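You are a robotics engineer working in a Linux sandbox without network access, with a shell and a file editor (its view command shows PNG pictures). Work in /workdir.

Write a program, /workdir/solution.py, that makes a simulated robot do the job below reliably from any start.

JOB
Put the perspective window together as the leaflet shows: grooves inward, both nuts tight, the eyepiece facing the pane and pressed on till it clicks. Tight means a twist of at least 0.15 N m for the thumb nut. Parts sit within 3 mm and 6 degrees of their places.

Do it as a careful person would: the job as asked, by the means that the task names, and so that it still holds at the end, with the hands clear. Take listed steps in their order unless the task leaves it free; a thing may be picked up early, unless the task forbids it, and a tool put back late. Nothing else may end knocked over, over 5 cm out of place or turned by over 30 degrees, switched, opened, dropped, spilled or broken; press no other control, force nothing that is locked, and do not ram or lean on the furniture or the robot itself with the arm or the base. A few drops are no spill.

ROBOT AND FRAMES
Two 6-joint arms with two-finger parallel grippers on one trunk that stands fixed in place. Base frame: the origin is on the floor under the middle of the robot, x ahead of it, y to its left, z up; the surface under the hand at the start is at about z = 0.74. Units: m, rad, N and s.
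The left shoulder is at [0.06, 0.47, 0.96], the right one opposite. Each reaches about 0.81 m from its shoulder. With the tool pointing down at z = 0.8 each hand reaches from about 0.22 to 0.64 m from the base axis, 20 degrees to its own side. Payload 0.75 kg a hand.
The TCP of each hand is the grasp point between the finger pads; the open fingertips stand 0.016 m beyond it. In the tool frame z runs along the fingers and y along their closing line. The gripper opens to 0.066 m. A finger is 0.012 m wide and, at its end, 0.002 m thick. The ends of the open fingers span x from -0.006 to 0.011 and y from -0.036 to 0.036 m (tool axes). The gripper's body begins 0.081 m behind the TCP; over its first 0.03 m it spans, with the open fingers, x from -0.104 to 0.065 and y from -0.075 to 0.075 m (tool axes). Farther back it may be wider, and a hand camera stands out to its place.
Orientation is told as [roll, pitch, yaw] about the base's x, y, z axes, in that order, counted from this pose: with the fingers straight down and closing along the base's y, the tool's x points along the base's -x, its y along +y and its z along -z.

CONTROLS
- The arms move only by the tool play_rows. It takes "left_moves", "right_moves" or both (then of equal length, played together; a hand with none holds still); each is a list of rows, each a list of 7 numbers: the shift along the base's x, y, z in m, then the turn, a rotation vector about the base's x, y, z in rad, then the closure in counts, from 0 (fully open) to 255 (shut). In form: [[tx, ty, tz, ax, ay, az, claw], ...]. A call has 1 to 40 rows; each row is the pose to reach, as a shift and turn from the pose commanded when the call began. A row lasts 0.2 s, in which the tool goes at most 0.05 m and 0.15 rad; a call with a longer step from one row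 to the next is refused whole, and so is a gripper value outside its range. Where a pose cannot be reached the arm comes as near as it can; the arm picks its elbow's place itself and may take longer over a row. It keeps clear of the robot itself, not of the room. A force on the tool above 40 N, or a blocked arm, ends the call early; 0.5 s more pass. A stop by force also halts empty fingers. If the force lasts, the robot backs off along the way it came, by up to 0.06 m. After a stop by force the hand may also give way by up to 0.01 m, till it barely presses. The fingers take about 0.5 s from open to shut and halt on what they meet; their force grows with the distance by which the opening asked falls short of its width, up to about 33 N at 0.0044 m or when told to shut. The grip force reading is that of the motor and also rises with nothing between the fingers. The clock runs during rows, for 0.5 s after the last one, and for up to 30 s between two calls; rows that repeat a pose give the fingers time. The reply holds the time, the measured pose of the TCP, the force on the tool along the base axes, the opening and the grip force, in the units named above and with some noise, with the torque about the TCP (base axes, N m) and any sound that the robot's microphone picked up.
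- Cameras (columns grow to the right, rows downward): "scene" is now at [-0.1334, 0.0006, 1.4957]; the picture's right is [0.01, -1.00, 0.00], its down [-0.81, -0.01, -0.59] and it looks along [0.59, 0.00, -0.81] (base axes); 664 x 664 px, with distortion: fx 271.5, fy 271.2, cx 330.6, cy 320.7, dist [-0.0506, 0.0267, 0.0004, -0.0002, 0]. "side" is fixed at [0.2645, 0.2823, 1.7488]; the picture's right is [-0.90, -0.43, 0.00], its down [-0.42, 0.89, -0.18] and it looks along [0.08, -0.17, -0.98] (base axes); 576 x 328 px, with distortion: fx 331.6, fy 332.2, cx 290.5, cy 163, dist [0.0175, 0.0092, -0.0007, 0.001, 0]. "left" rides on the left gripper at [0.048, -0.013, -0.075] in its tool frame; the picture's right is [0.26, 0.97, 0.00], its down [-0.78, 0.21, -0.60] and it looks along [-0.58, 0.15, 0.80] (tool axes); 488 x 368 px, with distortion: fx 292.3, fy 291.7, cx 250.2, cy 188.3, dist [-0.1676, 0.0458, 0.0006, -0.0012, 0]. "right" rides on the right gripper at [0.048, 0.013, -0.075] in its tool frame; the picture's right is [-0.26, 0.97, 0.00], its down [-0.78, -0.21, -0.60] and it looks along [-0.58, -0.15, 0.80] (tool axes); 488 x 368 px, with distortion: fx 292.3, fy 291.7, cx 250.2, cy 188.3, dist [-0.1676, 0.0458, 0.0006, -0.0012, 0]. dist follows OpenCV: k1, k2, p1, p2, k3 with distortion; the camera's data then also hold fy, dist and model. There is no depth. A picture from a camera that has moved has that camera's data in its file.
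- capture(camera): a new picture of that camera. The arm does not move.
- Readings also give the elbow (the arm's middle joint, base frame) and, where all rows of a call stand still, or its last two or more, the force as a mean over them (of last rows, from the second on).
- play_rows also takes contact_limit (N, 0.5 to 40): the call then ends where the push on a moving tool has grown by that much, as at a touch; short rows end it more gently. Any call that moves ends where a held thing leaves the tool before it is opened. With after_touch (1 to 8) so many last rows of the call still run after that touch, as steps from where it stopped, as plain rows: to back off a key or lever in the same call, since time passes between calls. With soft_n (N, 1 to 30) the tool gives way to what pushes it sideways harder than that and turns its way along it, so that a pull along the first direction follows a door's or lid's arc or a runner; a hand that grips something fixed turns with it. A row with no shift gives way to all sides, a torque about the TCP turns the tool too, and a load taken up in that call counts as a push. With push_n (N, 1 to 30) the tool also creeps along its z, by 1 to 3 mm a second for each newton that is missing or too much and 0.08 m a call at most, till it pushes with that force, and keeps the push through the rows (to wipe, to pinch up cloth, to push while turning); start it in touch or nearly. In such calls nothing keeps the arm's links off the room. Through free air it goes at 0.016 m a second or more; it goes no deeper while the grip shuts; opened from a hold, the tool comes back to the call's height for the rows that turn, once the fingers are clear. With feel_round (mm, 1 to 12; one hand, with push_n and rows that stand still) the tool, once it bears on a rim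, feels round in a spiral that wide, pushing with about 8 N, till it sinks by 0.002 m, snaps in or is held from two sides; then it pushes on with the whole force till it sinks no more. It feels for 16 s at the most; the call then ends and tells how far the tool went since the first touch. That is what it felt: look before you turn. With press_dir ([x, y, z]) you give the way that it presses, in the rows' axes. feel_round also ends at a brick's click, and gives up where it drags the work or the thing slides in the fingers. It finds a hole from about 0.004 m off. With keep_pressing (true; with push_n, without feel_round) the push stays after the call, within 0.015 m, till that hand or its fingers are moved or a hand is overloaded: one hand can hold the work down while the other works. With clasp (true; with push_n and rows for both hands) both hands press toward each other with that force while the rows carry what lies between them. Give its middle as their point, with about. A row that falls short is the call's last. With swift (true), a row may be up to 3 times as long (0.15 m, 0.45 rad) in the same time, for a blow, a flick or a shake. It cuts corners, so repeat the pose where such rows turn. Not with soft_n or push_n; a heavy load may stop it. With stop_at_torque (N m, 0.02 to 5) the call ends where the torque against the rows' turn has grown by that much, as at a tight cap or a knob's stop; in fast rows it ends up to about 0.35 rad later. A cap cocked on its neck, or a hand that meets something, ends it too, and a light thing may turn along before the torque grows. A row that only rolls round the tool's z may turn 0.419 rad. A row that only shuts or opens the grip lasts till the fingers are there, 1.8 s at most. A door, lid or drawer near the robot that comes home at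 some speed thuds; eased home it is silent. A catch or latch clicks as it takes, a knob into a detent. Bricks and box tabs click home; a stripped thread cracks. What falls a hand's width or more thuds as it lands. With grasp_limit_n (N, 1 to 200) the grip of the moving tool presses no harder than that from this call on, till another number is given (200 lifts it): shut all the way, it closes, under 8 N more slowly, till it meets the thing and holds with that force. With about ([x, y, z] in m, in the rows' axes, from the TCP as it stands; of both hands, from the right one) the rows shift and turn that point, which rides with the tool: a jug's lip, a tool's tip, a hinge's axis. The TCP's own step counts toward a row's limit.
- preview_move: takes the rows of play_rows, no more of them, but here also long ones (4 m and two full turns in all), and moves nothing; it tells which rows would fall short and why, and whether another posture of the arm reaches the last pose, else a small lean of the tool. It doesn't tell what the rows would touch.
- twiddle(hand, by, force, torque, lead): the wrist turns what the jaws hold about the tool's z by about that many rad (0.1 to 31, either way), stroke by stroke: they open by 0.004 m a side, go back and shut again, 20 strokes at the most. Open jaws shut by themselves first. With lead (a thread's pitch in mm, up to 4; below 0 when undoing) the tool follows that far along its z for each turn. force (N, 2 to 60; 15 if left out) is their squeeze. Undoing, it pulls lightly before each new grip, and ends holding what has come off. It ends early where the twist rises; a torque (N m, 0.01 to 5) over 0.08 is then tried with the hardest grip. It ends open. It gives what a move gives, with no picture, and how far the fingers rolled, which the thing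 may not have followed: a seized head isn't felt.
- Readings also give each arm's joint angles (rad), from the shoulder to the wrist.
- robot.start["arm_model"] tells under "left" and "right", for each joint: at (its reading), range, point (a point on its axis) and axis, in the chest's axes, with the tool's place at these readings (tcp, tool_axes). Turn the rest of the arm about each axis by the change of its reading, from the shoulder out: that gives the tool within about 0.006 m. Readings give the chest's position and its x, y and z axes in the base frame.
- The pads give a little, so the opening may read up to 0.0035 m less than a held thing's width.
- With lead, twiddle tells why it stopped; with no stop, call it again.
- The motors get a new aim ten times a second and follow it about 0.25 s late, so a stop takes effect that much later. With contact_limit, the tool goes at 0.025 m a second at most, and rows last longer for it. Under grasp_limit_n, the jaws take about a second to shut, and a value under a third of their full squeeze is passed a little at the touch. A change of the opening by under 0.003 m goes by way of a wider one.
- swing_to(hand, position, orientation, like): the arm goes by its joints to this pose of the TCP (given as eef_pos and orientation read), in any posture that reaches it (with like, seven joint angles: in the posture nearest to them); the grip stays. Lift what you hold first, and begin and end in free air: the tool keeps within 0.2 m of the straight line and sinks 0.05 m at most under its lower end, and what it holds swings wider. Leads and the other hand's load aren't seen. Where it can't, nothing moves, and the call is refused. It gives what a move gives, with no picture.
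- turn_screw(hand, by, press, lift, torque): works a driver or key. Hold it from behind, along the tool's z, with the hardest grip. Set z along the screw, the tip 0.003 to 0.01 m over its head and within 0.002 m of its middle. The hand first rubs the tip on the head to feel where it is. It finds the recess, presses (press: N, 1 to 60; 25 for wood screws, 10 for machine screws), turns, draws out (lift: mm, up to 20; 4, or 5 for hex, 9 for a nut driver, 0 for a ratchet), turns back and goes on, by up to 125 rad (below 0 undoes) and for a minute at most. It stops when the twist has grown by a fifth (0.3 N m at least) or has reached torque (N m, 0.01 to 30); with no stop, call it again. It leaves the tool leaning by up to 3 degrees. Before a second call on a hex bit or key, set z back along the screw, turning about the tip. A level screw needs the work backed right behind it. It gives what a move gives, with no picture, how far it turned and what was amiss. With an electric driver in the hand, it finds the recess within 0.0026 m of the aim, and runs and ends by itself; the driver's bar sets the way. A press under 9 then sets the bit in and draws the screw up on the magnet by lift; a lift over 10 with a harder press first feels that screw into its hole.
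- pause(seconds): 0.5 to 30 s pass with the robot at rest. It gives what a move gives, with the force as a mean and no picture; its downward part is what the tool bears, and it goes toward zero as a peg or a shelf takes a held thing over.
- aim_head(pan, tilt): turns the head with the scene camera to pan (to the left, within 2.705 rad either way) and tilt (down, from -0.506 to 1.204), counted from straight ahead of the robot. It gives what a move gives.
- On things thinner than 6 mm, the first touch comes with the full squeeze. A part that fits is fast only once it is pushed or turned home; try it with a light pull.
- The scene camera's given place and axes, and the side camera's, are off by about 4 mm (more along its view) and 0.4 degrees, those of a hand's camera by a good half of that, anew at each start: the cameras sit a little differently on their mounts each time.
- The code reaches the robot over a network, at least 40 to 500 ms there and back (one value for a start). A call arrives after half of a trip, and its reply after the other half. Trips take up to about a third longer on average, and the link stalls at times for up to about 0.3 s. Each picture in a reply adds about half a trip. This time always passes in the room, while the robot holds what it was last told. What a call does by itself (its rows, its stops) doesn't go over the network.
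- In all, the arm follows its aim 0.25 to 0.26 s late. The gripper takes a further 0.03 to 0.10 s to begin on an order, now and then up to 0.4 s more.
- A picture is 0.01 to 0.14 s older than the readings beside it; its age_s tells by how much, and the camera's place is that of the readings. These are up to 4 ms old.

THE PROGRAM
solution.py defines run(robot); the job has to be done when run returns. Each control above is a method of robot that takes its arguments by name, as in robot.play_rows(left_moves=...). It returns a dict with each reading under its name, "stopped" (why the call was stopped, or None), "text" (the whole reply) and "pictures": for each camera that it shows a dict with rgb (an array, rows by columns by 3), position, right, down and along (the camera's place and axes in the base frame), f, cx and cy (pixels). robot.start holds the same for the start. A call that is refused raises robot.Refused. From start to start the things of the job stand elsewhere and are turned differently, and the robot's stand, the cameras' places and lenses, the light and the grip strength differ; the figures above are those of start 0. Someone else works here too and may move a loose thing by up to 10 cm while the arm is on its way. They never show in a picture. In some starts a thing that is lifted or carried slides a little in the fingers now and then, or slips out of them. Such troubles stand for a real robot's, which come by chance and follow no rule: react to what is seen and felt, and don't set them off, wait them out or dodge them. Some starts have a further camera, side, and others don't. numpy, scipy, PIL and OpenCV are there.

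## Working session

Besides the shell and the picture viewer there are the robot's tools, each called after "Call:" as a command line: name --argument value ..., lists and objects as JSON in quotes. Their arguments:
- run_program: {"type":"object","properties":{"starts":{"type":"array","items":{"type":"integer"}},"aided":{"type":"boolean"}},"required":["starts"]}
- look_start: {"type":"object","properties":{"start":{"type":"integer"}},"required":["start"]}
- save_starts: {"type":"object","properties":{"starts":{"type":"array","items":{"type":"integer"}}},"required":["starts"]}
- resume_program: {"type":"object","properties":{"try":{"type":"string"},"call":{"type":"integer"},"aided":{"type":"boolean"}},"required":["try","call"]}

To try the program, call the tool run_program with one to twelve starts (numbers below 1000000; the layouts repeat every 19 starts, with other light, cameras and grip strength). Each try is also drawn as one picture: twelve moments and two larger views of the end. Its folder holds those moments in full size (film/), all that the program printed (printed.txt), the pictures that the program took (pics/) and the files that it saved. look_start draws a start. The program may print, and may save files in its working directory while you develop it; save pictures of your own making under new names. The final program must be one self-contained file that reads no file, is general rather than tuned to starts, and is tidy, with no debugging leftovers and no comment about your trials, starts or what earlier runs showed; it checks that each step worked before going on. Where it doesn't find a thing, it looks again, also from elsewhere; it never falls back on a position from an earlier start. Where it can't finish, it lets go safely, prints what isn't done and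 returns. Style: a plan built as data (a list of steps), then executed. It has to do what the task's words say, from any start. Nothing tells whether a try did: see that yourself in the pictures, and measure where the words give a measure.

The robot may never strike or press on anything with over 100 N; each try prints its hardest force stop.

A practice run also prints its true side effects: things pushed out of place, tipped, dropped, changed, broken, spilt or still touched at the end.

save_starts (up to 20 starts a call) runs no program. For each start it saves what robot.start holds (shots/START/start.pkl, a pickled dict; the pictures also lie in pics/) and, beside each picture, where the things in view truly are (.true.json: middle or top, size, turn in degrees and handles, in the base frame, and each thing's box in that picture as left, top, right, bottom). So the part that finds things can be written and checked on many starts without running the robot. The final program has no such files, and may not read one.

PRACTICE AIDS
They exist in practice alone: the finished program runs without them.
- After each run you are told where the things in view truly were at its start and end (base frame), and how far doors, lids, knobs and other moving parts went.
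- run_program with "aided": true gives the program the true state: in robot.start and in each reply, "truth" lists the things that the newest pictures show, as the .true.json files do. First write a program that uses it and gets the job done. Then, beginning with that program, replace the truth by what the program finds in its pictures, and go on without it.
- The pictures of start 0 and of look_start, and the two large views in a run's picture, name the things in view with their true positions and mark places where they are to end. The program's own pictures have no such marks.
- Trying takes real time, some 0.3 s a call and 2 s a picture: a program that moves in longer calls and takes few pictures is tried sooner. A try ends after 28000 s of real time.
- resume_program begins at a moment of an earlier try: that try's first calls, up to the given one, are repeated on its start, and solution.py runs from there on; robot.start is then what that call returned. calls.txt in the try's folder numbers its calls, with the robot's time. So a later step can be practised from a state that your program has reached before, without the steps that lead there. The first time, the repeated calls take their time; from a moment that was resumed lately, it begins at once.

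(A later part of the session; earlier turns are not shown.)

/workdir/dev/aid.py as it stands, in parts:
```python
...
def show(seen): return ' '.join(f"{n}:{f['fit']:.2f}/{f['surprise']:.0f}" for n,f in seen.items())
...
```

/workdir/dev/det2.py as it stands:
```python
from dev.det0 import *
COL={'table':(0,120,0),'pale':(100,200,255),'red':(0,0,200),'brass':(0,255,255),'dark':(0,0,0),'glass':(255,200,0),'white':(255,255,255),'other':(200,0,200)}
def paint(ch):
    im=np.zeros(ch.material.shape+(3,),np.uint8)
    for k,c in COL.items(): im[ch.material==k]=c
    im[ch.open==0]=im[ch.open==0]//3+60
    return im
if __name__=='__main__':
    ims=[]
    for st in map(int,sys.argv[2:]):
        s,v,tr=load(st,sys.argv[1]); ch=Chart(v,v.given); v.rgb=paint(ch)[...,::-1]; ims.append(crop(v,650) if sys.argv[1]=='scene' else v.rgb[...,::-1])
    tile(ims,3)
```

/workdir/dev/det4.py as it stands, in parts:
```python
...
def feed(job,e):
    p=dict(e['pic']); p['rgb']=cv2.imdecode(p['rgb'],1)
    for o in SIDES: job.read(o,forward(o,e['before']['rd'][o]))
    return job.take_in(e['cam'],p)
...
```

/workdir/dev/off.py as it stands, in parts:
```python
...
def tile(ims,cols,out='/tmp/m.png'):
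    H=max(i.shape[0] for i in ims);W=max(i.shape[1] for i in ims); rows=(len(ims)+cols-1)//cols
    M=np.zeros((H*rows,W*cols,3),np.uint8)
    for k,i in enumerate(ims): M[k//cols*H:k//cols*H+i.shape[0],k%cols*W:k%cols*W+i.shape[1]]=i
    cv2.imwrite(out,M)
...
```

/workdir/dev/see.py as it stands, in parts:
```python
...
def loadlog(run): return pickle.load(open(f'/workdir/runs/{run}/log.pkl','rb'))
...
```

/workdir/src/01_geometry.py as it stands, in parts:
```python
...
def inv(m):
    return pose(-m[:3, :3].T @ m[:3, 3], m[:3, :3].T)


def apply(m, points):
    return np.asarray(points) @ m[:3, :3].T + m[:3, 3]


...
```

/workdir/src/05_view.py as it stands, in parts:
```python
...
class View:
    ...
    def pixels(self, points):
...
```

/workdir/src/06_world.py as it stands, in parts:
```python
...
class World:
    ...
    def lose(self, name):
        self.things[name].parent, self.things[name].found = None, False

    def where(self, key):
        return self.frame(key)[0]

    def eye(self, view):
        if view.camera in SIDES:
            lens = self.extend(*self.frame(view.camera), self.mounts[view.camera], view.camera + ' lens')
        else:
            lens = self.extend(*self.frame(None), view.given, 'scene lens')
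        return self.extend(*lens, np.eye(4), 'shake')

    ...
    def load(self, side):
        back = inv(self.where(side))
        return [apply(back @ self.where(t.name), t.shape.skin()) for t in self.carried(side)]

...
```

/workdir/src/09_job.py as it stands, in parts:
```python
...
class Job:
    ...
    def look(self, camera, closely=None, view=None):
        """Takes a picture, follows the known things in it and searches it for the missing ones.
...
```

```bash
cd /workdir && cat > dev/det5.py <<'E'
from dev.det4 import *
ims=[]
for st,k in [tuple(map(int,a.split(':'))) for a in sys.argv[1:]]:
    L=loadlog(f'026_start{st}')
    class R: start=pickle.load(open(f'runs/026_start{st}/start.pkl','rb'))
    job=Job(R); w=job.world; job.look('scene',view=feed(job,L[0])); e=L[1+k]
    for n in ('post','eyepiece'): w.lose(n)
    v=feed(job,e); seen=job.look(e['cam'],view=v); a=v.rgb[...,::-1].copy(); b=paint(RES['ch']); print(st,k,show(seen),RES['post'],RES['eyepiece'])
    for n in ('post','eyepiece'):
        if w.things[n].found: cv2.circle(a,tuple(v.pixels(apply(inv(w.eye(v)[0])@w.where(n),(0,0,.02))).astype(int).tolist()),18,(255,0,255) if n=='post' else (255,255,0),1)
    ims+=[a[::-1,::-1],b[::-1,::-1]]
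tile(ims,4)
E
sed -i "s/im=np.zeros(ch.material.shape+(3,),np.uint8)/im=np.zeros(ch.open.shape+(3,),np.uint8)+np.uint8(COL['other'])/; s/for k,c in COL.items(): im\[ch.material==k\]=c/for k,m in ch.shows.items(): im[m]=COL[k]/" dev/det2.py; python dev/det5.py 1:5 3:3 3:6 9:0 11:0 11:5 14:2 17:3
```

```text
1 5 base:0.87/3 upright holder:0.95/2 pane holder:0.85/1 pane:0.63/0 nut 1:0.80/0 [] [0.96]
3 3 upright holder:0.87/3 upright 1:0.87/1 upright 2:0.74/1 nut 2:0.72/3 [0.58, 0.44, 0.46, 0.49] [1.1]
3 6 pane holder:0.79/6 rail rest:0.60/2 rail:0.82/1 pane:0.66/6 [] []
9 0 upright holder:0.87/6 upright 1:0.84/1 upright 2:0.83/1 nut 1:0.86/2 [] []
11 0 upright holder:0.86/1 nut 1:0.95/0 [1.5] [1.06, 0.99]
11 5 base:0.95/5 upright holder:0.96/2 pane holder:0.86/0 rail:0.80/1 pane:0.66/0 nut 1:0.91/1 [] [0.95, 0.93]
14 2 base:0.67/5 upright holder:0.97/2 nut 1:0.86/2 [1.79] [0.87, 0.75]
17 3  [] [1.08, 1.01]
```

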